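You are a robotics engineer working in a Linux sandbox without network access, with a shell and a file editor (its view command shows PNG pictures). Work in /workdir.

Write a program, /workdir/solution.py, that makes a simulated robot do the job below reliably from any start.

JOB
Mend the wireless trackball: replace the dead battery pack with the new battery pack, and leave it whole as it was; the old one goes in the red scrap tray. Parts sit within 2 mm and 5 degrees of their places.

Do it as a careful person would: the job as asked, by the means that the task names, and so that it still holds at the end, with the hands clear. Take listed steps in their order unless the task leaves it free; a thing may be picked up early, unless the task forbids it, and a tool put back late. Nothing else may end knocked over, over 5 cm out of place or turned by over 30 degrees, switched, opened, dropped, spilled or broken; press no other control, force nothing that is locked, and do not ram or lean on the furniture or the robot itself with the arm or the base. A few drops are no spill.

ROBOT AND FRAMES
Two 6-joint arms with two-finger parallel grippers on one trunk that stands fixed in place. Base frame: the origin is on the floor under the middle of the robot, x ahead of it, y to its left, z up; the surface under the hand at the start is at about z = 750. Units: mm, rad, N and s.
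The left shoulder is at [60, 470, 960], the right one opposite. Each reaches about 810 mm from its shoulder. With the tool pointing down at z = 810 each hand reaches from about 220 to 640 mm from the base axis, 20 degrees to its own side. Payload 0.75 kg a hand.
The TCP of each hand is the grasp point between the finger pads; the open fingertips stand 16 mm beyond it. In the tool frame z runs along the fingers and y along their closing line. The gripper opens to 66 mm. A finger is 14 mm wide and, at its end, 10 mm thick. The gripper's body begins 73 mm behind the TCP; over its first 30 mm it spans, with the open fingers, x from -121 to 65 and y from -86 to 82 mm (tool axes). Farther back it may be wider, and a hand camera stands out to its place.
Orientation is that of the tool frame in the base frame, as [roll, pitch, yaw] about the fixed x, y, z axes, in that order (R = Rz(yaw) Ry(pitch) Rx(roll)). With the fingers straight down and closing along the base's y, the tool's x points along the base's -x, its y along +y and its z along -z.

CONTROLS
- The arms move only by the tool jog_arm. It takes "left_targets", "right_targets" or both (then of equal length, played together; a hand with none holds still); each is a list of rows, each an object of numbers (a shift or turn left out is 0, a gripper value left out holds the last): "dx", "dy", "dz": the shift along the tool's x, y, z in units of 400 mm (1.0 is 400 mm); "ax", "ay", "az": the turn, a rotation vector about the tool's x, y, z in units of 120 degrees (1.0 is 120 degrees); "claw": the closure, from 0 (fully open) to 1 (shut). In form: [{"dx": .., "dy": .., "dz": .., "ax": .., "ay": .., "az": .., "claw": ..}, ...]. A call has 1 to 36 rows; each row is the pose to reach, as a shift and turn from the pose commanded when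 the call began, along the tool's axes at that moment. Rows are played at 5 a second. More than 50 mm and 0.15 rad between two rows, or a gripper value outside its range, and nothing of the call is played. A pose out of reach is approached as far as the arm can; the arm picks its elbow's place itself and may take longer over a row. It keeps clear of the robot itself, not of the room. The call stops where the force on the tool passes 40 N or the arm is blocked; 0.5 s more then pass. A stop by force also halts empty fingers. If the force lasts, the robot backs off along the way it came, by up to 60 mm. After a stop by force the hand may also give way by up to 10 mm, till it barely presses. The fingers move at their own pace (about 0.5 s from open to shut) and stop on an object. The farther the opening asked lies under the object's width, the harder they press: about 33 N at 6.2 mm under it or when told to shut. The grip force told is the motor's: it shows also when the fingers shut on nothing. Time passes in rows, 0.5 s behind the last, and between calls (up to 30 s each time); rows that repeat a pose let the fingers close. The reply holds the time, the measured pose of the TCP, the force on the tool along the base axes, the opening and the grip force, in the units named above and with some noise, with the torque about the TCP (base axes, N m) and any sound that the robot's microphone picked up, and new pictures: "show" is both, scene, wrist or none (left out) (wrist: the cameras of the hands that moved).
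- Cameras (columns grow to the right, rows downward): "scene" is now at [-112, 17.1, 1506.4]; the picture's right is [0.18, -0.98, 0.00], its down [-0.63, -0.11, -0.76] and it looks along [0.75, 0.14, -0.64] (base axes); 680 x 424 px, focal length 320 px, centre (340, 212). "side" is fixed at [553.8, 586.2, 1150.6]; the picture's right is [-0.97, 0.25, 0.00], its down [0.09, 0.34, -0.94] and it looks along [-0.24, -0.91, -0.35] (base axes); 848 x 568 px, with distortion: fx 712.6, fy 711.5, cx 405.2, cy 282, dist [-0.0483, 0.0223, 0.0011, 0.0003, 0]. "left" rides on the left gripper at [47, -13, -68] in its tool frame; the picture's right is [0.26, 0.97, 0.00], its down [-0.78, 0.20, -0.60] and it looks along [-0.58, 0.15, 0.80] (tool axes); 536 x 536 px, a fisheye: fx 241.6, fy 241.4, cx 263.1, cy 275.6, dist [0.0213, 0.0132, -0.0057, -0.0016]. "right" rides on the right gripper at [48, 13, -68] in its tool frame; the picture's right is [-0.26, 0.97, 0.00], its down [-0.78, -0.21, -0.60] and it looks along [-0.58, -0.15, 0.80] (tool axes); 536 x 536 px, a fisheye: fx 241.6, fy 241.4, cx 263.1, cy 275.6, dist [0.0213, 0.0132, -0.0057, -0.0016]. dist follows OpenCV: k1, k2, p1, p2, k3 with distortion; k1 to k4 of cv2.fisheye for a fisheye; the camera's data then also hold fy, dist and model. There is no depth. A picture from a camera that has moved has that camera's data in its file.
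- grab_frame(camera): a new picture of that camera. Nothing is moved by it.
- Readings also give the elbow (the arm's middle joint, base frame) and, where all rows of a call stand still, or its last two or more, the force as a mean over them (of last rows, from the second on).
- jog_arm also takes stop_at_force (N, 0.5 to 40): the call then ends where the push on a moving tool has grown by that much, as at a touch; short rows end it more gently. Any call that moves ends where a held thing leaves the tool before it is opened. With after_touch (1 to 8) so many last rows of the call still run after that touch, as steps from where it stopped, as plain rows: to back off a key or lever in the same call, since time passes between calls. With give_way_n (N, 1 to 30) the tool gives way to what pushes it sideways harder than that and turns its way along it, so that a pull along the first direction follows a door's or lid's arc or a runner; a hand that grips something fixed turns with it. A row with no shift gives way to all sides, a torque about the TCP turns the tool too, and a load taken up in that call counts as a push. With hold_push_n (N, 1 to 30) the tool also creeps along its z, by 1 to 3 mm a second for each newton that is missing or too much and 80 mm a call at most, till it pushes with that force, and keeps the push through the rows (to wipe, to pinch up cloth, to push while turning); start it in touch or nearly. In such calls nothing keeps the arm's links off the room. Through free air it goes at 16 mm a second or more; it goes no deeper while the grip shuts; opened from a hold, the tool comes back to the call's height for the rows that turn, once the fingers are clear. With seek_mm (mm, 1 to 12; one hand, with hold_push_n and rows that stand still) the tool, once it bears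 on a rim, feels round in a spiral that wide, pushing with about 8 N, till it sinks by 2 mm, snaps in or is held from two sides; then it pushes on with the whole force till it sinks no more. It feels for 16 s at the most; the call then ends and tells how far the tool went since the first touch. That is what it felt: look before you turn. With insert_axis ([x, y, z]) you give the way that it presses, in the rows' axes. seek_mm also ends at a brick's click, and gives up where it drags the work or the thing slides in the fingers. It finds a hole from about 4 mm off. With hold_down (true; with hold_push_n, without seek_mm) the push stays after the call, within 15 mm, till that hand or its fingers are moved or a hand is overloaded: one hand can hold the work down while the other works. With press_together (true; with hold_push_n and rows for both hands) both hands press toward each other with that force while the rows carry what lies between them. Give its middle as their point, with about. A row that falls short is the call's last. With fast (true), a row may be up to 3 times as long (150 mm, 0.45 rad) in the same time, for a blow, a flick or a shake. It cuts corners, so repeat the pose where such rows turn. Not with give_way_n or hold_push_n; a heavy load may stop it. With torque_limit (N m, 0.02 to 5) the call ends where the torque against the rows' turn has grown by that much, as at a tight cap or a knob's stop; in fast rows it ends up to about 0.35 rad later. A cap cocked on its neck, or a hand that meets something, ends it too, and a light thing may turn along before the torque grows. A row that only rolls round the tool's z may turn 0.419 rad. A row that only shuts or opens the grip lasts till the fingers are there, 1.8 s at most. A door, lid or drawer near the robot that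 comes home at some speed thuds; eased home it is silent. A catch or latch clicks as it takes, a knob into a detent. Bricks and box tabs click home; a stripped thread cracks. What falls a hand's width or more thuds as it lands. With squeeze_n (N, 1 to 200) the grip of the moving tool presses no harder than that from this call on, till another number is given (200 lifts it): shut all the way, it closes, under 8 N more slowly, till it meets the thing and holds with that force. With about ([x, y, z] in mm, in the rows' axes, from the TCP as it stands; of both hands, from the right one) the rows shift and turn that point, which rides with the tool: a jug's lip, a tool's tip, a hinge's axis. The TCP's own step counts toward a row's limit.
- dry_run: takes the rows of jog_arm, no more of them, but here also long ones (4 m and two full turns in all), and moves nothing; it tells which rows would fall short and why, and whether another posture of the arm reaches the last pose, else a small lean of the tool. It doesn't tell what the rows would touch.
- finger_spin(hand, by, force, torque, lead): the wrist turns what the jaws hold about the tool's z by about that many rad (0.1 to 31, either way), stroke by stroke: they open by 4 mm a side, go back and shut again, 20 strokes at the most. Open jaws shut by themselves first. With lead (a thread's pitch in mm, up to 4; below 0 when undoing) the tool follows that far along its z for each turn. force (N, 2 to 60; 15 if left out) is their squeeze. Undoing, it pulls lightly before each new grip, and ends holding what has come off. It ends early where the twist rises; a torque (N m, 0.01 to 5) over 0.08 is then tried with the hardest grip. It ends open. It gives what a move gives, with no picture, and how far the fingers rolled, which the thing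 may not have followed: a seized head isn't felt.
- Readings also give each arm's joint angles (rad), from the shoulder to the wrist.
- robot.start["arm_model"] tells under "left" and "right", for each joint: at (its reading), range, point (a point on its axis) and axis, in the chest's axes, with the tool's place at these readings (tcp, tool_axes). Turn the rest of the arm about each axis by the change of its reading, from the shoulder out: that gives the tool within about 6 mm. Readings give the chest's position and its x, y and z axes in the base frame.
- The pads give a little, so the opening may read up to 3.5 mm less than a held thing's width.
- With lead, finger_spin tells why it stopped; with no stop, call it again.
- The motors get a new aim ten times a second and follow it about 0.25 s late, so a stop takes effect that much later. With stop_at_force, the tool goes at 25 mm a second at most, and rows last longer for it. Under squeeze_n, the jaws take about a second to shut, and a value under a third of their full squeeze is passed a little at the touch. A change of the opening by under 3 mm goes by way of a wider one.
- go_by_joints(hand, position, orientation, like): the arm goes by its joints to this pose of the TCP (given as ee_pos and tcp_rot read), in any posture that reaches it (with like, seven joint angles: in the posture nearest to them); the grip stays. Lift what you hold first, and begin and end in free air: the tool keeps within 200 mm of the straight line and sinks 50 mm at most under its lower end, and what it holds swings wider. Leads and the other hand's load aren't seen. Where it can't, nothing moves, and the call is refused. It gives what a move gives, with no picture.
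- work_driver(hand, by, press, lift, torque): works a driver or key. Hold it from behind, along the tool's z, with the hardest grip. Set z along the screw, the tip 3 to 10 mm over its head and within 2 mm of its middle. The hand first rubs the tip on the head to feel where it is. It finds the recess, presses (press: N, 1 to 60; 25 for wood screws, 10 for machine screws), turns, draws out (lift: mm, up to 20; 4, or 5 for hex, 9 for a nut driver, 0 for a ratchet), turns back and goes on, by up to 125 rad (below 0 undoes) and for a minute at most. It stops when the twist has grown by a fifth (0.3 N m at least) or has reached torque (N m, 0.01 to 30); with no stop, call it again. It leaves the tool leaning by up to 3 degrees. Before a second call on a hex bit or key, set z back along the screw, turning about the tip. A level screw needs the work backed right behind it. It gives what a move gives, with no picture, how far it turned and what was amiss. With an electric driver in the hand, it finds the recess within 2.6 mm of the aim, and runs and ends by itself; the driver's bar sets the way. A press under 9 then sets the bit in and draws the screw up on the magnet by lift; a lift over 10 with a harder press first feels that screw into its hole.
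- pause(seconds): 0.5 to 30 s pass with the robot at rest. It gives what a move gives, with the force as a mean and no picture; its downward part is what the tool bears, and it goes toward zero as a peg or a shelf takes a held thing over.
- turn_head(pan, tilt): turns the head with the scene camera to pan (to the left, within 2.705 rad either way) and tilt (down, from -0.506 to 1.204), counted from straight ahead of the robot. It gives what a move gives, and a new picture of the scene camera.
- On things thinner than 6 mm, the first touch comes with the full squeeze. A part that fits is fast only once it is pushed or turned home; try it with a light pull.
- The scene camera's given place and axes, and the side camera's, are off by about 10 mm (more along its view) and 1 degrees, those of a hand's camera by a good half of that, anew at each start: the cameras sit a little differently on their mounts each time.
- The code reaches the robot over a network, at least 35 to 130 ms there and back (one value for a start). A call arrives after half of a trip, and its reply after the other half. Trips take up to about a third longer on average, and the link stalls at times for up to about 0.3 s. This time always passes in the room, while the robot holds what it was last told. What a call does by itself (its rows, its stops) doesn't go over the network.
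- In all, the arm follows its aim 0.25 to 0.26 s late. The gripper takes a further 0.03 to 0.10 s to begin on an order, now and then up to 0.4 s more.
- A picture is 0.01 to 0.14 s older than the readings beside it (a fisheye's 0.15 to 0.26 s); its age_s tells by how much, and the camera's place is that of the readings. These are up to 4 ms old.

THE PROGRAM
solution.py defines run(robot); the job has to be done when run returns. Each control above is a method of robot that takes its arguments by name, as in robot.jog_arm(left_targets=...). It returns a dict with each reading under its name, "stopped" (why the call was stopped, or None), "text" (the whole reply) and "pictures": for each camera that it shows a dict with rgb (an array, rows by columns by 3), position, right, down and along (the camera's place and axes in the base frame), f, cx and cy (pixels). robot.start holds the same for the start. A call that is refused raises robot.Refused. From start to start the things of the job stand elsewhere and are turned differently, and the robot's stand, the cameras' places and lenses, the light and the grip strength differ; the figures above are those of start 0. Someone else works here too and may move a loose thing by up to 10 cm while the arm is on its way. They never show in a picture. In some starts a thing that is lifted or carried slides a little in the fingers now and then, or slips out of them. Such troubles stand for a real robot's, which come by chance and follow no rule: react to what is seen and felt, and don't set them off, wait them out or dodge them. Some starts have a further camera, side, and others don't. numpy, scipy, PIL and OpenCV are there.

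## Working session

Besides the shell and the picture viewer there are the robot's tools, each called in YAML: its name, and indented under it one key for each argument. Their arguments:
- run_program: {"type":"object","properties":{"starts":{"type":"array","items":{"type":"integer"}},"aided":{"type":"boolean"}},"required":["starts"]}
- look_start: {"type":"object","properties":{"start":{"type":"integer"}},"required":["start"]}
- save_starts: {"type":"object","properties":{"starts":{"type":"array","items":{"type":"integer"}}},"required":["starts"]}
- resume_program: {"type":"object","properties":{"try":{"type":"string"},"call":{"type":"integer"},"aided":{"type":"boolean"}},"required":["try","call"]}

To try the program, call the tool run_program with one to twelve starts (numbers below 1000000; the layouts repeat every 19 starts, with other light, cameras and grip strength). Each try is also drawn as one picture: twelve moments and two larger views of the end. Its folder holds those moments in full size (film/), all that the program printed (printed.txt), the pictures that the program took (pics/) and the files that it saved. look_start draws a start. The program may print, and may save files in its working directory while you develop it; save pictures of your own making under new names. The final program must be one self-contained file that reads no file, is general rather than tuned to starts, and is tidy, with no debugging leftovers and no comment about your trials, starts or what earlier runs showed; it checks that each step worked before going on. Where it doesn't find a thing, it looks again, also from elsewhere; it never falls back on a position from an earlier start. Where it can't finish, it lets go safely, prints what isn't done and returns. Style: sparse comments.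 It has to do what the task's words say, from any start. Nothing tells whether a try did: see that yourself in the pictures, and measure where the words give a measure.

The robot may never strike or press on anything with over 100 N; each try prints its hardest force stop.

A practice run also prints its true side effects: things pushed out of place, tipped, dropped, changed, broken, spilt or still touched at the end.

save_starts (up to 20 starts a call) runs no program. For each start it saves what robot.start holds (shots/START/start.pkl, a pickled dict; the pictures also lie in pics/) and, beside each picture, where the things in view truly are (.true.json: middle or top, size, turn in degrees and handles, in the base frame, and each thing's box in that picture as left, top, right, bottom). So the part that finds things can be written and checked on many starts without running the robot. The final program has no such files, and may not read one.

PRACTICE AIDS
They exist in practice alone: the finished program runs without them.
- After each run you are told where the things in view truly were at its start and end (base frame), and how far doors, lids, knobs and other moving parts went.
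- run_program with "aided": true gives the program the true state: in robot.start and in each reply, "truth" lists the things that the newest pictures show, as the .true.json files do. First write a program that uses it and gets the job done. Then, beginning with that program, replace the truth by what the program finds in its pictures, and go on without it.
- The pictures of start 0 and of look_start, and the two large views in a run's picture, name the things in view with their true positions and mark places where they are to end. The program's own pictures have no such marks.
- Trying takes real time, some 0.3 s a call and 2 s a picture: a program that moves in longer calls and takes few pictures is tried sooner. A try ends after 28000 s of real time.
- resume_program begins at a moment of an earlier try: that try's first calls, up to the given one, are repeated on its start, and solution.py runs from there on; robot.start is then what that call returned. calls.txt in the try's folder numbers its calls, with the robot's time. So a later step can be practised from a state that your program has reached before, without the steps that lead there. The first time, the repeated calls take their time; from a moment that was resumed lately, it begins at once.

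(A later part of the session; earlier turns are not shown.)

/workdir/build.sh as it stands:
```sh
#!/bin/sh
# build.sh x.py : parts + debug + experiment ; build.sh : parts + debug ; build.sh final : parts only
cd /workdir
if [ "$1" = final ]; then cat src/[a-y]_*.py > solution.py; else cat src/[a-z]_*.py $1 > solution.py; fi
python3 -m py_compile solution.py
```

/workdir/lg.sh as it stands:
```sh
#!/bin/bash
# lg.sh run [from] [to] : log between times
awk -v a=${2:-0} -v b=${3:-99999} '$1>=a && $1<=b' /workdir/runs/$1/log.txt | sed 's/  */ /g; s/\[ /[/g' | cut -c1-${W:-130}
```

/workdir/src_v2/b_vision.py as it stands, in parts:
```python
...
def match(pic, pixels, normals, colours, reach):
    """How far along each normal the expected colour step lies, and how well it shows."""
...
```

```bash
cd /workdir && sed -n 1,330p src/f_job.py
```

```text
# ---------------------------------------------------------------- the job

HOLD = hand_pose((0, 10, 35.5), 90, 55) @ frame((-7.6, 0, -16))
HIGH, LOW, OVER_BALL, OVER_TRAY = 250, 130, 54, 28
TRAY_FLOOR = 4


class Job:
    def __init__(self, robot):
        self.robot = robot
        self.arms = [Arm(robot, side) for side in ("right", "left")]
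        self.arms[0].other, self.arms[1].other = self.arms[::-1]
        self.body = Thing("trackball", body_grids(), [56], (0, 6, 4.5))
        self.cover = Thing("cover", cover_grids(), [56.4], (0, 9, -6), COVER_SEAT, [(-90, 0, 0), (180, 0, 0)])
        tumbles = [(180, 0, 0), (90, 0, 0), (-90, 0, 0), (0, 90, 0), (0, -90, 0)]
        self.dead = Thing("dead pack", pack_grids(SLATE, IVORY), [23.2, 33.2], (0, 0, -.5), PACK_SEAT, tumbles)
        self.new = Thing("new pack", pack_grids(GREEN, MINT), [23.2, 33.2], (0, 0, -2.5), PACK_SEAT, tumbles)
        self.tray = Thing("scrap tray", tray_grids())
        whole = self.body.grids + placed(self.cover.grids, COVER_SEAT)
        self.body.blank = Mesh(*[(grid * [1.15, 1.07, 1.15], HIDDEN) for grid, _ in whole])
        self.worker = self.witness = self.surveyor = self.chart = self.station = self.origin = None
        self.press, self.views = 14, {}
        self.dress(self.dead, self.cover)
        self.all_fast()

    def dress(self, *parts):
        """Notes which parts sit on the trackball; only the uppermost one shows."""
        self.fitted = list(parts)
        self.body.mesh = Mesh(*self.body.grids, *(placed(parts[-1].grids, parts[-1].seat) if parts else ()))

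    def all_fast(self):
        self.arms[0].clicks, self.arms[1].clicks = len(self.fitted), 0

    @property
    def fast(self):
        """How many parts are clicked in, going by the snaps and pops heard."""
        return sum(arm.clicks for arm in self.arms)

    def holder_of(self, thing):
        return next((arm for arm in self.arms if arm.held is thing), None)

    def rise(self, arm, height):
        missing = DESK_Z + height - arm.pose[2, 3]
        if missing > 5:
            arm.move(arm.eased(raised(arm.pose, missing)), step=15)

    def retire(self, arm):
        if norm(arm.pose[:3, 3] - arm.home[:3, 3]) > 60:
            self.rise(arm, LOW)
            arm.move(arm.home, step=35, opening=None if arm.held else WIDEST)

    def hover(self, arm, spot, height):
        """Goes to where the spot can be seen, and takes a picture."""
        self.retire(arm.other)
        self.rise(arm, LOW - 40)
        if self.chart and self.chart.crowding(arm.lookout(spot, height)) > .3:
            height = max(height, LOW + 45)
        arm.move(arm.lookout(spot, height), step=35, opening=None if arm.held else WIDEST)
        return arm.look()

    # ------------------------------------------------------------ finding

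    def within_reach(self, pose):
        return min(norm(pose[:2, 3] - arm.pivots[1, :2]) for arm in self.arms) < 700

    def guesses(self, pic, thing, centre, radius):
        """Poses near the centre that look like the thing, the best first."""
        rests = thing.rests if thing.fallen else thing.rests[:1]
        found = sorted((entry for rest in rests for entry in search(pic, thing.mesh, rest, centre, radius)),
                       key=lambda entry: -entry[0])
        return [pose for score, pose in found if score > max(.25, found[0][0] - .3) and self.within_reach(pose)][:6]

    def mark_surroundings(self, arm, pic, part, centre):
        """Adds to the picture's scene what a fallen part may lie on."""
        for thing in (self.body, self.tray):
            if part.fallen and norm(thing.pose[:2, 3] - centre[:2]) < 200 and self.sight(arm, thing, pic, radius=50):
                pic.scene.append((thing.mesh, inv(pic.place) @ thing.pose))

    def sight(self, arm, thing, pic, centre=None, radius=130):
        """Measures the thing in the picture: where it is expected, or else wherever it is near the centre."""
        def merit(found):
            expected = thing.pose is not None and is_near(found.pose, thing.pose, 30, .25)
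            return found.share + .2 * expected - .1 * found.perched

        tries = [] if thing.pose is None else [arm.gauge(pic, thing.mesh, thing.pose, 5, thing.perched)]
        if not tries or merit(tries[0]) < .95:
            for pose in self.guesses(pic, thing, thing.pose[:3, 3] if centre is None else centre, radius):
                tries.append(arm.gauge(pic, thing.mesh, pose, 8))
                if thing.fallen:
                    for tilt in np.vstack([np.eye(3)[:2], -np.eye(3)[:2], np.zeros(3)]):
                        perch = frame(pose[:3, 3] + 8 * UP, rot(.4 * tilt) @ pose[:3, :3])
                        tries.append(arm.gauge(pic, thing.mesh, perch, 8, True))
                elif thing.pose is not None:
                    tries.append(arm.gauge(pic, thing.mesh, frame(pose[:3, 3], thing.pose[:3, :3]), 8))
        if not tries or max(map(merit, tries)) < .66:
            return False
        _, thing.pose, thing.perched, arm.bias, arm.unsure = max(tries, key=merit)
        pic.place = arm.pose @ inv(arm.mount)
        if thing in (self.new, self.dead) and thing.pose[2, 2] > .7 and not arrow_is_ahead(pic, thing.pose):
            thing.pose = thing.pose @ planar(0, 0, np.pi, 0)
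        if thing is self.body:
            self.views[arm] = thing.pose
        return True

    def follow(self, arm, thing):
        """Measures the thing again on the way to it."""
        expected, pic = thing.pose, arm.look()
        self.mark_surroundings(arm, pic, thing, expected[:3, 3])
        if not self.sight(arm, thing, pic, radius=45) or norm(rotvec(thing.pose @ inv(expected))) > .5:
            raise Trouble(f"the {thing.name} is not where it was")
        return pic

    def spots(self, thing):
        """Where to look, and how far round: its last place, what the head's camera shows, then all of the desk."""
        if thing.pose is not None:
            for shift in [(0, 0), (0, 90), (0, -90)][:3 if thing.fallen else 1]:
                yield thing.pose[:2, 3] + shift, 150
        pic = Picture(self.robot.turn_head(pan=0, tilt=1.0)["pictures"]["scene"])
        for pose in self.guesses(pic, thing, np.array([380.0, 0]), 330)[:3]:
            yield pose[:2, 3], 80
        for y in (0, -200, 200):
            for x in (330, 480):
                yield np.array([x, y]), 220

    def locate(self, thing, arm=None):
        """Looks for the thing from high up, place after place, and makes sure from nearer; gives the arm that saw it."""
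        for spot, radius in self.spots(thing):
            looker = arm or min(self.arms, key=lambda a: norm(spot - a.pivots[1, :2]))
            pic = self.hover(looker, spot, HIGH)
            self.mark_surroundings(looker, pic, thing, spot)
            if thing.seat is None:
                places = [thing.pose] if self.sight(looker, thing, pic, spot, radius) else []
            else:
                places = self.guesses(pic, thing, spot, radius)
            while places:
                place = places[0][:3, 3]
                pic = self.hover(looker, place, LOW)
                self.mark_surroundings(looker, pic, thing, place)
                if self.sight(looker, thing, pic, place, 50):
                    return looker
                places = [pose for pose in places if norm(pose[:3, 3] - place) > 40]
        raise Trouble(f"the {thing.name} is not to be seen")

    def survey(self, arm):
        pictures = []
        for shift, height in (((0, 0), LOW), ((-20, 130), HIGH), ((90, 0), HIGH), ((-20, -130), HIGH)):
            pic = self.hover(arm, self.body.pose[:2, 3] + shift, height)
            pic.scene.append((self.body.blank, inv(pic.place) @ self.body.pose))
            pictures.append(pic)
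        self.chart = Chart(pictures, self.body.pose)
        self.surveyor = arm

    def misfit(self, part):
        return untwist(inv(self.body.pose @ part.seat) @ part.pose)

    def is_seated(self, part, slack=3.5):
        miss = self.misfit(part)
        return norm(miss[:2]) < slack and abs(miss[2]) < 5 and norm(miss[3:]) < slack / 14

    def check_seat(self, arm, part):
        """Makes sure that the part just let go of shows in its seat."""
        pic = self.follow(arm, self.body)
        bare = Mesh(*self.body.grids), inv(pic.place) @ self.body.pose
        seen, _, share = fit(pic, part.mesh, bare[1] @ part.seat, doubt(3, 3, 3, .05, .05, .08), [*pic.scene, bare])
        part.pose = pic.place @ seen
        if share < .45 or not self.is_seated(part):
            self.dress(*self.fitted[:-1])
            part.fallen = True
            raise Trouble(f"the {part.name} does not sit right")

    def in_tray(self, pic):
        """Whether something as large as a pack hides the tray's red."""
        floor = np.moveaxis(np.mgrid[-36:37, -36:37, 10:11][..., 0], 0, -1)
        tints = pic.sample(pic.pixels(apply(self.tray.pose, floor)), against_desk(pic, self.tray.pose[:3, 3]))
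        return ndimage.binary_erosion(~is_red(tints) & (tints[..., 3] > .5), np.ones((12, 12))).any()

    # ------------------------------------------------------------ planning

    def obstruction(self, thing, grasp):
        """How deep the open fingers would run into the trackball or the tray."""
        eye = inv(thing.pose @ grasp @ frame((0, 0, -200)))
        half = thing.width(grasp) / 2
        tips = np.array([(x, side * (half + out), 216) for x in (-2.4, 7.6) for side in (1, -1) for out in (1, 10)])
        scene = [(other.mesh, eye @ other.pose) for other in (self.body, self.tray)]
        return max((norm(tips, axis=1) - cast(scene, unit(tips))[1]).max(), 0)

    def choose(self, thing, grasps, goals=(), extra=lambda grasp: 0):
        """The easiest arm and grasp that serve both where the thing is and at the goals, or None."""
        options, poses = [], [thing.pose, *goals]
        for arm in self.arms:
            for grasp in grasps:
                hands = [pose @ grasp for pose in poses]
                strains = np.array([arm.strain(hand) for hand in hands])
                roll = arm.posture(hands[-1])[3] - arm.posture(hands[0])[3]
                long_way = abs(roll - heading(poses[-1] @ inv(poses[0]))) > np.pi
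                if strains.max() < 1 and not (long_way and thing is self.body):
                    cost = 2 * np.mean(strains ** 2 + [self.chart.crowding(hand) for hand in hands])
                    cost += 8 * (1 + hands[0][2, 2]) + norm(untwist(inv(arm.pose) @ hands[0]) / np.repeat([1500, 15], 3))
                    options.append((cost + extra(grasp), arm, grasp))
        return min(options, key=lambda option: option[0])[1:] if options else None

    def fitting_grasps(self, part):
        """The cover is held with the camera toward the ball, since it would else hide the trackball."""
        return part.grasps(10, (90,) if part is self.cover else (90, 270))

    def suits_seat(self, arm):
        """Whether the held part can go into its seat as it lies in the fingers."""
        part, grasp = arm.held, arm.grasp
        _, along, height = (grasp @ TIP)[:3, 3] - part.tip
        return (abs(grasp[0, 1]) > .95 and grasp[2, 2] < -.75 and grasp[1, 2] > -.33 and -3.2 < height < 6.5
                and abs(along) < 10 and (part is not self.cover or grasp[1, 0] > 0)
                and arm.strain(self.body.pose @ part.seat @ grasp) < 1.15)

    def next_grips(self, arm, rest):
        """The arms and grasps that could go on with the held part once it lies as in rest."""
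        part = arm.held
        if part is self.dead:
            return [(arm.other, grasp) for grasp in part.grasps_as_it_lies(rest)[2::5]]
        if rest[2, 2] < .5:
            grasps = [grasp for grasp in part.grasps_as_it_lies(rest) if part.landing(grasp)[0][2, 2] > rest[2, 2] + .5]
            return [(taker, grasp) for taker in self.arms for grasp in grasps]
        return [(taker, grasp) for taker in self.arms for grasp in self.fitting_grasps(part)[::2]
                if taker.strain(self.body.pose @ part.seat @ grasp) < .9]

    def free_place(self, arm, rest, release):
        """Where on bare desk near the trackball, out of the holding hand's way, the held part is best put."""
        part, body, chart, options = arm.held, self.body.pose, self.chart, []
        beside, now = Chart.beside(body), heading(arm.pose @ arm.in_hand @ inv(release))
        for shift in disc(240, 15):
            for turn in np.arange(-4, 4) * np.pi / 4:
                place = planar(*body[:2, 3] + shift[:2], now + turn)
                room = chart.room(part, place @ rest, beside)
                strain = arm.strain(place @ release @ arm.grasp) if room > 5 else 1
                if strain < .9:
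                    x, y, _ = apply(inv(body), place[:3, 3])
                    cost = 30 / min(room, 35) + strain ** 2 + norm(shift) / 300 + abs(turn) / 5
                    cost += chart.crowding(place @ release @ arm.grasp) + 2 * (y > 0 and abs(x) < 80)
                    options.append((cost, place))
        if not options:
            raise Trouble(f"there is no room for the {part.name}")
        grips, best = self.next_grips(arm, rest), (np.inf, None)
        for cost, place in sorted(options, key=lambda option: option[0]):
            if cost < best[0]:
                hands = [(taker, place @ rest @ grasp) for taker, grasp in grips]
                later = min((taker.strain(hand) + chart.crowding(hand) for taker, hand in hands), default=0)
                best = min(best, (cost + later ** 2 + 5 * (later > .8), place), key=lambda option: option[0])
        return best[1]

    def plan_slide(self, goal, least=6):
        """The arm, the grasp and the corner poses by which the trackball can be slid to the goal, or None."""
        for gap, corners in self.chart.tracks(self.body, goal):
            choice = gap > least and self.choose(self.body, self.body.grasps(), corners)
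            if choice:
                return *choice, corners
        return None

    def plan_station(self):
        """Who works, and the slide, if any, that lets the other hand hold the trackball's front."""
        here, grasp, options = self.body.pose, COVER_SEAT @ self.cover.grasp(90, -10), []
        for worker in self.arms:
            far = 3 * (norm(self.tray.pose[:2, 3] - worker.pivots[1, :2]) > 650)
            yaws = np.pi * (worker.outward > 0) + np.radians([0, -15, 15])
            for place in [here] + [planar(*here[:2, 3] + shift[:2], yaw) for shift in disc(220, 20) for yaw in yaws]:
                strains = np.array([worker.strain(place @ grasp), worker.other.strain(place @ HOLD)])
                askew = abs(wrap(heading(place) - yaws[0]))
                if strains.max() < (1 if place is here else .85) and askew < .45:
                    room = self.chart.room(self.body, place)
                    cost = (strains ** 2).sum() + 15 / np.clip(room, 8, 30) + far + askew
                    cost += self.chart.crowding(place @ grasp) + self.chart.crowding(place @ HOLD)
                    if place is here:
                        options.append((cost - 5 * (worker is self.worker), worker, place))
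                    elif room > 8:
                        options.append((cost + 1.5 + norm(place[:2, 3] - here[:2, 3]) / 300, worker, place))
        for least in (6, 1):
            for _, worker, place in sorted(options, key=lambda option: option[0]):
                plan = None if place is here else self.plan_slide(place, least)
                if plan or place is here:
                    return worker, plan
        raise Trouble("there is no room to work on the trackball")

    # ------------------------------------------------------------ handling

    def close_in(self, arm, thing, grasp, opening):
        """Brings the fingers down to the grasp, measuring on the way."""
        self.retire(arm.other)
        arm.move(arm.eased(raised(thing.pose @ grasp, 100)), step=30)
        self.follow(arm, thing)
        for height, step in ((45, 15), (16, 8)):
            arm.move(raised(thing.pose @ grasp, height), step, opening=opening)
            self.follow(arm, thing)
        for _ in range(2):
            if norm((arm.pose - thing.pose @ grasp)[:2, 3]) > 3:
                arm.move(raised(thing.pose @ grasp, 16), 4)
                self.follow(arm, thing)
        arm.move(raised(thing.pose @ grasp, 4), 4)
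        for _ in range(2):
            arm.move(thing.pose @ grasp, 2, push=0)
            if (arm.pose - thing.pose @ grasp)[2, 3] < 1.5:
                break

    def seize(self, arm, thing, grasp):
        arm.grip(0, 12 if thing is self.body else 25)
        if abs(arm.opening - thing.width(grasp)) > 3:
            thing.fallen = thing.seat is not None and thing not in self.fitted
            raise Trouble(f"the fingers did not shut on the {thing.name}")
        arm.held, arm.in_hand = thing, inv(arm.pose) @ thing.pose
        arm.in_hand[1, 3] = 0

    def grip_in_seat(self, arm, part, grasp):
        self.close_in(arm, self.body, part.seat @ grasp, part.widths[0] + 9.5)
        part.pose = self.body.pose @ part.seat
        self.seize(arm, part, grasp)

    def take_hold(self, thing, seer, arm, grasp):
        if arm is not seer:
            expected = thing.pose
            self.locate(thing, arm)
            if norm(rotvec(thing.pose @ inv(expected))) > .5:
                raise Trouble(f"the {thing.name} is not as it was")
        self.close_in(arm, thing, grasp, thing.width(grasp) + 14)
        self.seize(arm, thing, grasp)

    def feel(self, arm, pic=None, behind=None):
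        """Checks that the thing is still held, and measures how it lies in the fingers."""
        thing = arm.held
        if abs(arm.opening - thing.width(arm.grasp)) > 5:
            raise Trouble(f"the {thing.name} slipped in the fingers")
        pic = pic or arm.look()
        others = pic.scene[:1] + ([(behind.mesh, inv(pic.place) @ behind.pose)] if behind else [])
        axes = np.kron(np.eye(2), arm.in_hand[:3, :3])
```

```bash
cd /workdir && sed -n 331,640p src/f_job.py; cat src/z_debug.py
```

```text
        spread = axes.T @ doubt(3, 1, 3, .02, .08, .02) @ axes
        seen, _, share = fit(pic, thing.mesh, arm.mount @ arm.in_hand, spread, others)
        for slid in ((0, 0, 7), (6, 0, 4), (-6, 0, 4), (0, 0, -5)) * int(share < .7):
            again = fit(pic, thing.mesh, arm.mount @ frame(slid) @ arm.in_hand, spread * 2, others)
            seen, _, share = again if again[2] > share + .05 else (seen, None, share)
        if share > .4:
            arm.in_hand = inv(arm.mount) @ seen
        thing.pose = arm.pose @ arm.in_hand

    def carry(self, arm, hand, height, step=20):
        """Takes the held thing to the hand's pose, but with its bottom at that height over the desk."""
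        hand = arm.eased(hand)
        arm.move(raised(hand, height - arm.held.lowest(hand @ arm.in_hand)), step, push=0 if height < 6 else None)

    def let_go(self, arm):
        arm.held = None
        arm.grip(max(arm.opening + 10, 32))
        self.rise(arm, 75)

    def lower_and_let_go(self, arm):
        """Goes straight down until the held thing rests on something."""
        goal = arm.pose
        while arm.pose[2, 3] - goal[2, 3] < 7 and apply(goal @ TIP, (0, 0, 0))[2] > DESK_Z + 4:
            goal = raised(goal, -7)
            arm.move(arm.eased(goal), 4, push=0)
        self.let_go(arm)

    def slide(self, seer, arm, grasp, corners):
        """Slides the trackball over the desk, which keeps bearing it."""
        body, start = self.body, self.body.pose
        self.take_hold(body, seer, arm, grasp)
        if not is_near(body.pose, start, 40, .2):
            raise Trouble("the trackball has been moved")
        self.views.clear()
        for corner in corners:
            arm.move(body.pose @ inv(start) @ corner @ arm.grasp, 10, push=0)
        body.pose = planar(*(arm.pose @ arm.in_hand)[:2, 3], heading(arm.pose @ arm.in_hand))
        self.let_go(arm)
        self.follow(arm, body)

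    def set_up(self):
        arm = self.locate(self.body, self.worker)
        self.survey(arm)
        if self.origin is None:
            self.origin, self.witness = self.body.pose, arm
        self.worker, plan = self.plan_station()
        if plan:
            self.slide(arm, *plan)
        elif arm is self.worker:
            self.station = self.body.pose

    def pull(self, part):
        """Pulls the part straight up while the other hand's fingertips hold the body down beside the ball."""
        worker, holder, body = self.worker, self.worker.other, self.body
        self.locate(body, holder)
        self.locate(body, worker)
        if not (is_near(body.pose, self.station, 30, .2) and is_near(body.pose, self.views[holder], 60, .3)):
            self.station = None
            raise Trouble("the trackball has been moved")
        self.grip_in_seat(worker, part, part.grasp(90, -10))
        body.pose, gripped = self.views[holder], worker.pose
        try:
            for shift, step in (((0, 60, 55), 35), ((0, 12, 22), 12)):
                holder.move(body.pose @ frame(shift) @ HOLD, step, opening=36)
                self.follow(holder, body)
            holder.move(body.pose @ raised(HOLD, 7), 6)
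            holder.move(body.pose @ HOLD, 3, push=self.press)
            worker.move(raised(gripped, 24), 3, push=0)
        finally:
            body.pose = self.views[worker]
            if norm((holder.pose - body.pose)[:3, 3]) < 200:
                holder.move(raised(holder.pose @ frame((0, 0, -35)), 40), 15)
            self.retire(holder)
        fitted = self.fitted
        self.dress(*fitted[:-1])
        if self.fast >= len(fitted) and worker.gauge(worker.look(), body.mesh, body.pose, 3).share < .6:
            self.dress(*fitted)
            self.press += 4
            raise Trouble(f"the {part.name} did not come off")
        self.all_fast()
        self.carry(worker, worker.pose, OVER_BALL, 10)
        self.feel(worker, self.follow(worker, body), body)

    def pick_up(self, part):
        """Finds a loose part and lifts it: held for its seat if that can be done, else so as to get it upright."""
        seer = self.locate(part)
        if part.fallen and (self.is_seated(part) or self.fast > len(self.fitted)):
            part.fallen = part.perched = False
            return self.dress(*self.fitted, part)
        choice = None
        if part is not self.dead and part.pose[2, 2] > .99 and not part.perched:
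            choice = self.choose(part, self.fitting_grasps(part), [self.body.pose @ part.seat],
                                 lambda grasp: self.obstruction(part, grasp) * part.fallen)
        if choice is None:
            wish = 0 if part is self.dead else 6
            choice = self.choose(part, part.grasps_as_it_lies(part.pose),
                                 extra=lambda grasp: self.obstruction(part, grasp) - wish * part.landing(grasp)[0][2, 2])
            if choice is None:
                raise Trouble(f"no hand reaches the {part.name}")
            self.survey(choice[0])
            seer = None
        arm, grasp = choice
        self.take_hold(part, seer, arm, grasp)
        self.carry(arm, arm.pose, OVER_BALL, 10)
        self.feel(arm)

    def set_aside(self, arm):
        """Puts the held part down on the desk, as far upright as the hand can turn it."""
        part = arm.held
        if self.surveyor is not arm:
            self.survey(self.locate(self.body, arm))
            self.feel(arm)
        rest, release = part.landing(arm.grasp)
        place = self.free_place(arm, rest, release)
        self.carry(arm, place @ release @ arm.grasp, OVER_BALL)
        self.feel(arm)
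        self.carry(arm, place @ release @ arm.grasp, 8, 10)
        self.feel(arm)
        self.carry(arm, place @ release @ arm.grasp, -.5, 3)
        self.let_go(arm)
        part.pose, part.perched, part.fallen, self.surveyor = place @ rest, False, True, None
        self.follow(arm, part)
        part.fallen = part.perched or part.pose[2, 2] < .99

    def lay_in_tray(self, arm):
        def over_tray(turn):
            return planar(*self.tray.pose[:2, 3], now + turn) @ release @ arm.grasp

        release = self.dead.landing(arm.grasp)[1]
        now = heading(arm.pose @ arm.in_hand @ inv(release))
        turn = min(np.arange(-3, 3, .25), key=lambda turn: abs(turn) / 6 + arm.strain(arm.eased(over_tray(turn))))
        if arm.strain(arm.eased(over_tray(turn))) > 1:
            return self.set_aside(arm)
        self.carry(arm, over_tray(turn), OVER_BALL + 20)
        self.feel(arm)
        if not self.sight(arm, self.tray, arm.look()):
            self.locate(self.tray, arm)
        self.carry(arm, over_tray(turn), OVER_TRAY, 12)
        self.feel(arm, self.follow(arm, self.tray), self.tray)
        self.carry(arm, over_tray(turn), TRAY_FLOOR, 5)
        self.let_go(arm)
        self.dead.pose, self.dead.fallen = self.tray.pose, True

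    def lower_into_seat(self, arm):
        """Lines the held part up over its seat and presses it in; after a miss it aims off the other way."""
        part, body, offset = arm.held, self.body, np.zeros(3)

        def hand(height, back=0.0):
            return body.pose @ frame(offset + (0, -back, height)) @ part.seat @ arm.grasp

        def approach(height, back, step):
            arm.move(hand(height, back), step)
            self.feel(arm, self.follow(arm, body), body)

        body.pose = self.views.get(arm, body.pose)
        self.carry(arm, hand(0), OVER_BALL + 10)
        self.feel(arm)
        if not self.sight(arm, body, arm.look()):
            self.locate(body, arm)
        back = 5 * (part is self.cover)
        approach(40, back, 10)
        for slack in (1.7, 2, 2.5, 3.5):
            approach(18, back, 6)
            if not self.suits_seat(arm):
                break
            approach(7, back / 3, 4)
            for _ in range(2):
                if norm((arm.pose - hand(7, back / 8))[:2, 3]) > 1:
                    approach(7, back / 8, 1)
            arm.move(hand(0), 2, push=12)
            arm.relax()
            if self.fast <= len(self.fitted):
                self.feel(arm, self.follow(arm, body), body)
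            if self.fast > len(self.fitted) or self.is_seated(part, slack):
                self.let_go(arm)
                part.fallen = part.perched = False
                self.dress(*self.fitted, part)
                self.follow(arm, body)
                return
            offset[:2] -= .6 * np.clip(self.misfit(part)[:2], -2.5, 2.5)
        self.carry(arm, arm.pose, OVER_BALL, 10)
        self.set_aside(arm)

    def press_home(self, part):
        """Presses on the part's top with the shut fingertips; if it does not click, takes it up for another try."""
        choice = self.choose(self.body, [part.seat @ grasp for grasp in self.fitting_grasps(part)])
        if choice is None:
            raise Trouble(f"no hand reaches the {part.name}")
        arm, grasp = choice
        if arm.pose[2, 3] > DESK_Z + LOW + 20:
            self.locate(self.body, arm)
        self.check_seat(arm, part)
        press = raised(grasp, part.mesh.points[:, 2].max() - part.tip[2] - 1)
        self.close_in(arm, self.body, press, 4)
        for force in (18, 28):
            if self.fast < len(self.fitted):
                arm.move(self.body.pose @ press, 3, push=force)
        self.rise(arm, 75)
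        if self.fast < len(self.fitted):
            self.grip_in_seat(arm, part, inv(part.seat) @ grasp)
            self.dress(*self.fitted[:-1])

    # ------------------------------------------------------------ steps: one action a call; True once nothing is left

    def begin(self):
        for arm in self.arms:
            arm.sync()
        for arm in self.arms:
            self.retire(arm)
        return bool(self.locate(self.tray))

    def remove(self, part):
        if self.station is None:
            self.set_up()
        else:
            self.pull(part)

    def take_off_cover(self):
        arm = self.holder_of(self.cover)
        if self.cover in self.fitted:
            self.remove(self.cover)
        elif arm:
            self.set_aside(arm)
        elif self.cover.fallen:
            self.pick_up(self.cover)
        else:
            return True

    def scrap_dead_pack(self):
        arm = self.holder_of(self.dead)
        if self.dead in self.fitted:
            self.remove(self.dead)
        elif arm:
            self.lay_in_tray(arm)
        elif self.in_tray(self.locate(self.tray).look()):
            return True
        else:
            self.pick_up(self.dead)

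    def install(self, part):
        arm = self.holder_of(part)
        if part in self.fitted:
            if self.fast >= len(self.fitted):
                self.all_fast()
                return True
            self.press_home(self.fitted[-1])
        elif arm is None:
            self.pick_up(part)
        elif self.suits_seat(arm):
            self.lower_into_seat(arm)
        else:
            self.set_aside(arm)

    def put_back(self):
        """Slides the trackball to where it was found, or as near as there is room."""
        self.locate(self.body, self.witness)
        if is_near(self.body.pose, self.origin, 25, .15):
            return True
        self.survey(self.witness)
        change = untwist(inv(self.origin) @ self.body.pose)
        gain = norm(change[:3]) + 200 * norm(change[3:]) - 25
        places = [frame(shift) @ self.origin for shift in sorted(disc(min(gain, 100), 10), key=norm)]
        plan = next(filter(None, map(self.plan_slide, places)), None)
        if plan is None:
            return True
        self.slide(self.witness, *plan)

    def recover(self):
        """Takes stock of the hands: a part that is well held stays so; all else is let go of where it is borne."""
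        for arm in self.arms:
            thing = arm.held
            if thing is self.body or thing in self.fitted:
                if thing in self.fitted and thing.pose[2, 3] < (arm.pose @ arm.in_hand)[2, 3] - 3:
                    arm.move(thing.pose @ arm.grasp, 4, push=0)
                self.let_go(arm)
            elif thing and abs(arm.opening - thing.width(arm.grasp)) > 5:
                thing.pose, thing.fallen, thing.perched = arm.pose @ arm.in_hand, True, True
                if arm.opening > 8:
                    self.lower_and_let_go(arm)
                arm.held = None
            if arm.held is None and arm.pose[2, 3] < DESK_Z + 70:
                self.let_go(arm)

    def leave(self):
        """Puts down what is still held and takes the hands away."""
        for arm in self.arms:
            for action in (self.set_aside, self.lower_and_let_go, self.retire):
                if arm.held or action == self.retire:
                    self.attempt(lambda: action(arm), "leaving")

    def attempt(self, action, name):
        try:
            return action()
        except (Trouble, self.robot.Refused) as trouble:
            print(f"While {name}: {trouble}")
            if action != self.recover:
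                self.attempt(self.recover, "recovering")


def run(robot):
    job = Job(robot)
    steps = [(job.begin, "finding the scrap tray"), (job.take_off_cover, "taking off the cover"),
             (job.scrap_dead_pack, "scrapping the dead pack"), (lambda: job.install(job.new), "fitting the new pack"),
             (lambda: job.install(job.cover), "closing the cover"), (job.put_back, "putting the trackball back"),
             (lambda: job.install(job.cover), "checking the cover")]
    while steps and any(job.attempt(*steps[0]) for _ in range(18)):
        steps.pop(0)
    job.leave()
    print("Not done: " + ", ".join(name for _, name in steps) if steps else "Done.")

# ---------------------------------------------------------------- debug
import pickle as _pk, time as _tm, traceback as _tb
from PIL import Image as _Im
np.set_printoptions(precision=2,suppress=True,linewidth=200)
_log=open('log.txt','w');_st=dict(t=0,n=0,fit=None,g=[])
def say(*a): print('%6.1f'%_st['t'],*a,file=_log,flush=True)
def deg(T): return np.degrees(rotvec(T))
def show(T): return '%s %s'%(T[:3,3].round(1),np.degrees(Rotation.from_matrix(T[:3,:3]).as_euler('xyz')).round(0))
def tw(x): return None if x is None else '%s %s'%(x[:3].round(1),np.degrees(x[3:]).round(1))
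def _wrap(cls,name,after=None,before=None):
    f=getattr(cls,name)
    def g(*a,**k):
        if before: before(*a,**k)
        r=f(*a,**k)
        if after: after(r,*a,**k)
        return r
    setattr(cls,name,g)
def _take(r,s,reply):
    _st['t']=reply.get('clock',_st['t'])
    if s.side+'_mean force' in reply: _st['reply']=reply
    if reply.get('heard') or reply.get('stopped'): say('   !!',reply.get('heard') or '',reply.get('stopped') or '')
_wrap(Arm,'listen',_take)
def _move(r,s,goal,*a,**k):
    F=np.array(_st.get('reply',{}).get(s.side+'_mean force',[0,0,0]))
    say('move',s.side[0],s.pose[:3,3].round(1),'err',(s.pose[:3,3]-goal[:3,3]).round(1),deg(s.pose@inv(goal)).round(1),'Fz',F[2].round(),'op',s.opening,'push %s'%k['push'] if k.get('push') is not None else '')
_wrap(Arm,'move',_move)
_wrap(Arm,'grip',lambda r,s,*a,**k:say('grip',s.side[0],a,s.opening,s.pose[:3,3].round(1)))
def draw(pic,mesh,T,others,S=320):
    P,n,c=outline(pic,mesh,T,others);u=pic.project(apply(T,P));U=pic.project(apply(T,mesh.points))
    m=(U.min(0)+U.max(0))/2;h=min((U.max(0)-U.min(0)).max()/2+25,300);k=S/2/h
    M=np.array([[k,0,-k*(m[0]-h)],[0,k,-k*(m[1]-h)]]);im=cv2.warpAffine(pic.rgb.astype(np.uint8),M,(S,S),flags=cv2.INTER_CUBIC)
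    if len(u)>1:
        for a,e,g in zip(u,*match(pic,u,n,c,3)): cv2.circle(im,tuple(int(round(v*16)) for v in M@[*a,1]),12,(0,255,0) if g>.15 and abs(e)<1.2 else (255,0,255),-1,cv2.LINE_AA,4)
    return im
def _dump(pic,mesh,T,others,q):
    _st['n']+=1
    im=draw(pic,mesh,T,others);cv2.putText(im,'%d t%.0f q%.2f'%(_st['n'],_st['t'],q),(3,310),0,.5,(255,255,0),1)
    _Im.fromarray(im).save('fit%03d.jpg'%_st['n'],quality=88);return '#%d'%_st['n']
_fit=fit
def fit(pic,mesh,prior,spread,others=(),*a,**k):
    r=_fit(pic,mesh,prior,spread,others,*a,**k);_st['g'].append((pic,mesh,r[0],list(others),r[2]));return r
def _clear(*a,**k): _st['g']=[];_st['c']=_tm.process_time()
def _best():
    return (max(_st['g'],key=lambda e:e[4]) if _st['g'] else None)
def _sight(r,s,arm,thing,*a,**k):
    b=_best()
    say('   sight',arm.side[0],thing.name,show(thing.pose)+' perched'*thing.perched if r else 'NONE','q',[round(float(e[4]),2) for e in _st['g'][:1]+sorted(_st['g'][1:],key=lambda e:-e[4])[:2]],_dump(*b) if b else '','%.1fs'%(_tm.process_time()-_st['c']),'b',(arm.bias*1000).round().astype(int))
_wrap(Job,'sight',_sight,_clear)
def _feel0(s,arm,*a,**k): _clear();_st['h']=arm.in_hand
def _feel(r,s,arm,*a,**k):
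    b=_best();say('   feel',show(arm.grasp@TIP),'q %.2f'%b[4],_dump(*b));d=untwist(inv(_st['h'])@arm.in_hand)
    if norm(d[:3])>3.5 or norm(d[3:])>.1: say('   !! shifted',arm.held.name,tw(d))
_wrap(Job,'feel',_feel,_feel0)
def _seated(r,s,part,*a): say('   seated',r,tw(untwist(inv(s.body.pose@part.seat)@part.pose)),'q %.2f'%_st['g'][-1][4],_dump(*_st['g'][-1]))
_wrap(Job,'is_seated',_seated)
_wrap(Job,'plan_station',lambda r,s:say('station',r[0].side,r[1] and (r[1][0].side,show(r[1][2][0]),show(r[1][2][1]))))
_wrap(Job,'free_place',lambda r,s,*a,**k:say('free place',show(r),'%.1fs'%(_tm.process_time()-_st['c'])),_clear)
_wrap(Job,'in_tray',lambda r,s,*a,**k:say('in tray',r))
_wrap(Job,'suits_seat',lambda r,s,arm:r or say('   !! unsuited',show(arm.grasp@TIP)))
for _n in 'begin set_up pull put_back recover leave locate pick_up set_aside lay_in_tray lower_into_seat survey slide press_home lower_and_let_go'.split():
    _wrap(Job,_n,before=lambda s,*a,_n=_n,**k:say('==',_n,*[getattr(x,'name',None) or getattr(x,'side','') for x in a]))
def _chart(r,s,pics,body):
    im=np.dstack([255*(s.to_tall==0),np.clip(s.to_things*4,0,255),255*(Chart.beside(body)<0)]).astype(np.uint8)
    _Im.fromarray(im[::-1,::-1]).save('chart%03d.png'%_st['t'])
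_wrap(Chart,'__init__',_chart)
_wrap(Trouble,'__init__',before=lambda s,*a:say('** TROUBLE',*a))
_search=search
def search(pic,mesh,rest,centre,radius,*a,**k):
    t=_tm.process_time();r=_search(pic,mesh,rest,centre,radius,*a,**k);say('      search',np.array(centre[:2]).round(),radius,['%.2f (%.0f,%.0f) %.0f'%(s,*T[:2,3],np.degrees(heading(T))) for s,T in r[:2]],'%.1fs'%(_tm.process_time()-t));return r
_looks=[]
def _look(pic,s):
    _looks.append(dict(t=_st['t'],side=s.side,place=pic.place.copy(),mount=s.mount,opening=s.opening,q=s.q.copy(),bias=s.bias.copy(),held=s.held and s.held.name,in_hand=s.in_hand));_pk.dump(_looks,open('looks.pkl','wb'))
_wrap(Arm,'look',_look)
```

```bash
cd /workdir && ls runs/ | tail -20; ls runs/030_start129 | grep -v fit | head -30; ls runs/030_start129/film
```

```text
028_start0
028_start12
028_start13
028_start4
029_start1
029_start10
029_start11
029_start12
029_start18
029_start2
029_start4
029_start5
030_start105
030_start113
030_start119
030_start121
030_start122
030_start128
030_start129
030_start131
calls.txt
chart036.png
chart082.png
chart213.png
chart530.png
film
film.png
log.txt
looks.pkl
pics
printed.txt
solution.py
00_0s.png
01_18s.png
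02_51s.png
03_75s.png
04_107s.png
05_137s.png
06_192s.png
07_248s.png
08_310s.png
09_381s.png
10_477s.png
11_571s.png
```

View /workdir/runs/030_start129/film.png

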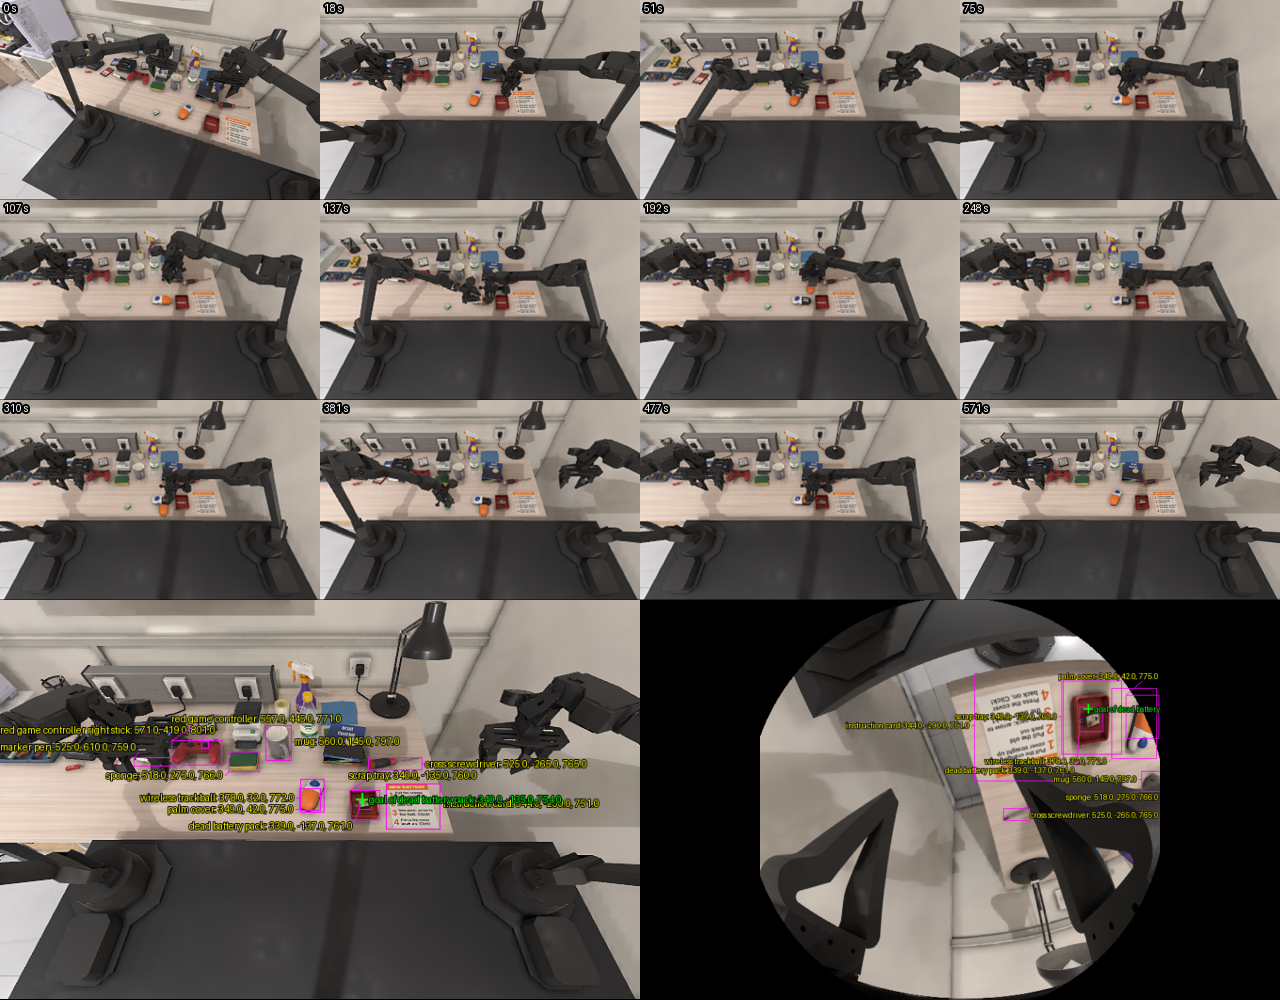

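```bash
cd /workdir && W=170 ./lg.sh 030_start129 146 180; W=170 ./lg.sh 030_start129 250 275
```

```text
 147.3 move l [260. 398.7 999.6] err [-0. -1.3 -0.4] [-0.4 0.4 -0.5] Fz 1.0 op 66.0 
 148.7 move r [349.9 -32.3 824.5] err [-0.2 0.1 -0.5] [-0.4 0.3 0.1] Fz -5.0 op 56.1 
 148.7 sight r trackball [350.2 -7.5 750. ] [0. 0. -4.] q [0.94] #20 0.5s b [0 1 -9 2 33 -13]
 148.7 feel [0. 8.6 -6.2] [180. -10. 90.] q 0.56 #21
 148.7 == set_aside right
 148.7 free place [440.2 -67.5 750. ] [0. 0. -94.] 4.3s
 164.9 move r [443.3 -68.1 824.4] err [-0.1 -0.5 -0.7] [-0.1 0.2 0.1] Fz 0.0 op 56.1 
 164.9 feel [-0. 8.7 -6.3] [179. -10. 90.] q 0.90 #22
 167.2 move r [443.6 -69.1 777.6] err [0.1 -1.7 -1.3] [-0.1 -0.1 -0.2] Fz 2.0 op 56.1 
 167.2 feel [0.1 10.3 -5.6] [179. -8. 90.] q 0.82 #23
 169.1 move r [445.3 -66.8 772. ] err [-0.4 0.9 0.6] [0.3 -0.1 0.1] Fz 3.0 op 56.1 push 0
 170.8 grip r (66.1,) 66.1 [445. -66.6 771.9]
 172.6 move r [444.9 -65.8 825. ] err [-0. 0.8 0. ] [0.3 -0.1 -0. ] Fz -4.0 op 66.1 
 172.6 sight r trackball [351.8 -1.4 750. ] [0. 0. -4.] q [0.88] #24 0.3s b [0 1 -9 5 29 -10]
 172.6 search [340. -136.] 50 ['0.42 (323,-119) 72', '0.40 (328,-119) 84'] 2.1s
 172.6 sight r scrap tray [332.7 -130.5 750. ] [0. 0. 88.] q [0.71, 0.72, 0.72] #25 3.6s b [0 1 -8 6 32 -13]
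 172.6 search [440. -67.] 45 ['0.84 (444,-64) -96', '0.61 (433,-71) -77'] 2.0s
 172.6 search [440. -67.] 45 ['0.79 (454,-67) -96', '0.59 (468,-71) -78'] 1.9s
 172.6 search [440. -67.] 45 ['0.73 (448,-71) 0', '0.51 (433,-71) 0'] 1.6s
 172.6 sight r cover [442. -65.5 761.5] [3. -3. -95.] perched q [0.71, 0.87, 0.87] #26 13.8s b [0 1 -8 6 32 -13]
 172.6 == pick_up cover
 172.6 == locate cover
 251.2 grip r (0, 25) 56.1 [444.7 -68.5 770.3]
 253.7 move r [444.2 -67.6 826.8] err [-0.6 0.9 0.3] [-0. 0.2 0.3] Fz -5.0 op 56.1 
 253.7 feel [0. 9.1 -6.5] [179. -17. 89.] q 0.93 #47
 253.7 == set_aside right
 253.7 free place [275.6 -20.5 750. ] [0. 0. -94.] 3.9s
 260.8 move r [278.4 -18.4 825.8] err [0.7 1.9 1.7] [0.3 -0.1 0.1] Fz -4.0 op 56.1 
 260.8 feel [-0. 9.1 -6.4] [179. -17. 89.] q 0.97 #48
 262.7 move r [277.5 -20.4 784.5] err [-0.2 -0.2 6.2] [-0. 0.1 -0. ] Fz -4.0 op 56.1 
 262.7 feel [-0. 9.2 -6.4] [179. -17. 89.] q 0.97 #49
 264.1 move r [277.3 -20.7 783.5] err [-0.4 -0.5 13.9] [-0.2 0.3 -0. ] Fz -4.0 op 56.1 push 0
 265.7 grip r (66.1,) 65.9 [275.1 -25.7 786.9]
 267.4 move r [276.1 -24.3 843.7] err [1. 1.4 18.7] [0.1 0.1 0. ] Fz -5.0 op 65.9 
 267.4 sight r trackball [344.9 -10.7 750. ] [0. 0. -3.] q [0.9] #50 0.2s b [0 -7 0 18 38 -32]
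 267.4 search [331. -134.] 50 ['0.87 (331,-140) 90', '0.72 (314,-151) -13'] 1.4s
 267.4 sight r scrap tray [328.2 -141.1 750. ] [0. 0. 89.] q [0.62, 0.62, 0.62] #51 2.2s b [0 -8 0 17 43 -35]
 267.4 sight r cover [273. -21.3 762. ] [0. 0. -92.] q [0.96] #52 0.1s b [0 -8 0 17 43 -35]
 267.4 == pull dead pack
 267.4 == locate trackball left
 271.7 move r [273.3 -23.7 893.9] err [-0. 0.4 13.9] [-0. 0.1 0.1] Fz -4.0 op 65.9 
```

```bash
cd /workdir && W=170 ./lg.sh 030_start129 271 320 | grep -v search | head -40; awk '$0 ~ / 26[0-9]\./' runs/030_start129/calls.txt | cut -c1-300 | head -12; head -5 runs/030_start129/calls.txt | cut -c1-300
```

```text
 271.7 move r [273.3 -23.7 893.9] err [-0. 0.4 13.9] [-0. 0.1 0.1] Fz -4.0 op 65.9 
 277.8 move r [264.2 -401.4 1016.6] err [4.2 -1.4 16.6] [-0.6 -0.3 0.1] Fz -1.0 op 65.9 
 281.1 move l [312.9 44.1 997.9] err [-0.1 1. -2.1] [0. 0.2 0.1] Fz -3.0 op 66.0 
 281.1 sight l trackball [355. -2.2 750. ] [0. 0. -1.] q [0.85] #53 0.1s b [0 6 6 -54 2 -20]
 283.2 move l [335.8 25.6 877.4] err [-1.9 0.3 -2.6] [0.3 0.3 -0.2] Fz 2.0 op 66.0 
 283.2 sight l trackball [355.1 -1.4 750. ] [0. 0. -1.] q [0.84] #54 0.2s b [0 1 8 -51 6 -22]
 283.2 == locate trackball right
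 286.9 move l [260.2 400.4 1001.3] err [0.2 0.4 1.3] [0.3 -0.2 -0.1] Fz 1.0 op 66.0 
 290.3 move r [322.7 -53.4 1010.1] err [0.9 0.9 10.1] [-0.3 0.1 -0.4] Fz -4.0 op 65.9 
 290.3 sight r trackball [340.6 -7. 750. ] [0. 0. -1.] q [0.19, 0.8, 0.79] #55 1.8s b [0 -5 2 21 35 -41]
 294.1 move r [325.5 -35.7 896.1] err [1.8 -0.8 16.1] [-0.3 0.1 -0.2] Fz 3.0 op 65.9 
 294.1 sight r trackball [343.1 -7.8 750. ] [0. 0. -3.] q [0.8] #56 0.3s b [0 -6 3 19 35 -41]
 300.4 move r [343. -37.2 892.7] err [1.5 -0.2 11.8] [-0.4 0.3 -0.4] Fz -1.0 op 65.9 
 300.4 sight r trackball [343.4 -9.2 750. ] [0. 0. -3.] q [0.85] #57 0.3s b [0 -6 3 16 37 -42]
 303.4 move r [340.9 -41.1 837. ] err [-1.1 -2.6 11.2] [-0.6 0.3 -0.4] Fz 3.0 op 32.3 
 303.4 sight r trackball [345.7 -9.5 750. ] [0. 0. -3.] q [0.85] #58 0.4s b [0 -8 4 11 35 -47]
 306.1 move r [342.4 -41.7 804.9] err [-2. -2.9 8.1] [-0.5 0.3 -0.1] Fz 3.0 op 32.3 
 306.1 sight r trackball [346.7 -9.6 750. ] [0. 0. -3.] q [0.85] #59 0.4s b [0 -8 4 8 33 -50]
 308.2 move r [343.1 -41.3 801.3] err [-2.3 -2.5 4.5] [-0.6 0.3 0.1] Fz 2.0 op 32.3 
 308.2 sight r trackball [347. -9.7 750. ] [0. 0. -2.] q [0.86] #60 0.5s b [0 -8 4 7 33 -51]
 310.3 move r [343.1 -39.7 799.2] err [-2.7 -0.7 2.3] [-0.2 0.4 0.1] Fz 2.0 op 32.3 
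 310.3 sight r trackball [346.9 -9.5 750. ] [0. 0. -2.] q [0.86] #61 0.6s b [0 -7 4 7 33 -51]
 312.9 move r [344.9 -40.1 786.2] err [-0.8 -1.3 1.3] [-0.5 0.1 0.6] Fz 2.0 op 32.3 
 314.5 move r [344.7 -40.2 781.4] err [-0.9 -1.4 0.6] [-0.3 0.1 -0.1] Fz 4.0 op 32.3 push 0
 316.1 !! pop 
 316.1 grip r (0, 25) 22.7 [343.4 -42.2 781.6]
120 260.8 s jog_arm
121 260.9 s grab_frame
122 262.7 s jog_arm
123 262.8 s grab_frame
124 264.1 s jog_arm
125 265.7 s jog_arm
126 267.4 s jog_arm
127 267.4 s grab_frame
1 1.8 s go_by_joints
2 2.6 s go_by_joints
3 5.7 s jog_arm
4 8.2 s jog_arm
5 9.5 s turn_head
```

```bash
cd /workdir && cat > errs.py <<'E'
import sys,re,glob,numpy as np
for d in sorted(sum((glob.glob('runs/%s*'%a) for a in sys.argv[1:]),[])):
    out=[];prev=False
    for l in open(d+'/log.txt'):
        m=re.match(r'\s*([\d.]+) move (.) \[(.*?)\] err \[(.*?)\] \[(.*?)\](.*)',l)
        if m:
            e=np.array(m[4].split(),float);p=np.array(m[3].split(),float)
            big=np.linalg.norm(e)>(7 if 'push' not in m[6] else 9)
            if big and not prev: out.append('%s%s %s e%s%s'%(m[1],m[2],p.round().astype(int),e.round().astype(int),'P'*('push' in m[6])))
            prev=big
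    print(d[5:],re.sub(r'\s+',' ','; '.join(out))[:400])
E
python3 errs.py 028 029 030; cat x1.py | head -40
```

```text
028_start0 219.1r [503 31 887] e[3 1 7]
028_start12 
028_start13 
028_start4 
029_start1 372.9l [344 37 817] e[ 0 1 -7]; 540.5l [420 -13 796] e[-2 1 -8]
029_start10 
029_start11 
029_start12 
029_start18 467.4r [328 -46 992] e[-1 -5 -8]; 478.1r [376 -75 989] e[ 0 -1 -11]; 508.4r [ 399 -144 993] e[-2 -2 -7]
029_start2 
029_start4 400.9r [ 317 -35 1007] e[ 0 -2 7]
029_start5 160.8l [423 -12 860] e[6 3 3]
030_start105 
030_start113 
030_start119 44.9r [480 -52 780] e[-1 -4 -7]
030_start121 
030_start122 286.6l [482 159 822] e[ 4 -1 7]; 296.6l [479 165 817] e[-2 2 -8]
030_start128 298.1l [306 21 784] e[ 1 -2 13]P; 309.1l [ 288 82 1005] e[10 -1 5]
030_start129 264.1r [277 -21 784] e[ 0 0 14]P; 290.3r [ 323 -53 1010] e[ 1 1 10]; 342.3r [ 332 -145 856] e[3 3 8]; 368.6r [ 266 -398 1010] e[ 6 2 10]; 418.5r [320 -52 996] e[ 2 6 -4]; 437.9r [ 250 -72 1002] e[4 6 2]; 460.0r [270 -14 833] e[-2 5 7]; 516.9r [ 274 -397 1016] e[14 3 16]
030_start131 
def revive(robot,start):
    class R: pass
    f=R();f.start=_pk.load(open('/workdir/shots/%d/start.pkl'%start,'rb'));job=Job(f);job.robot=robot
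    for a in job.arms: a.robot=robot
    job.arms[0].take(robot.pause(seconds=.5))
    for a in job.arms: a.sync()
    return job
```

```bash
cd /workdir && cat > x.py <<'E'
def run(robot):
    s=robot.start
    R=Rotation.from_euler('xyz',s['right_tcp_rot']).as_matrix()
    print(s['right_ee_pos'],s['right_joint angles'],s['right_elbow'])
    rows=[dict(zip(('dx','dy','dz'),(R.T@[0,0,-d]/400).tolist())) for d in (10,20,30,40,48,48,48)]
    r=robot.dry_run(right_targets=rows);print(r['text'][:900]);print([k for k in r])
    r=robot.jog_arm(right_targets=rows);print(r['text'][:900]);print([k for k in r],r['stopped'])
    print(s.get('arm_model',{}).get('right',{}).get('range'))
E
./build.sh x.py
```

```text
(no output)
```

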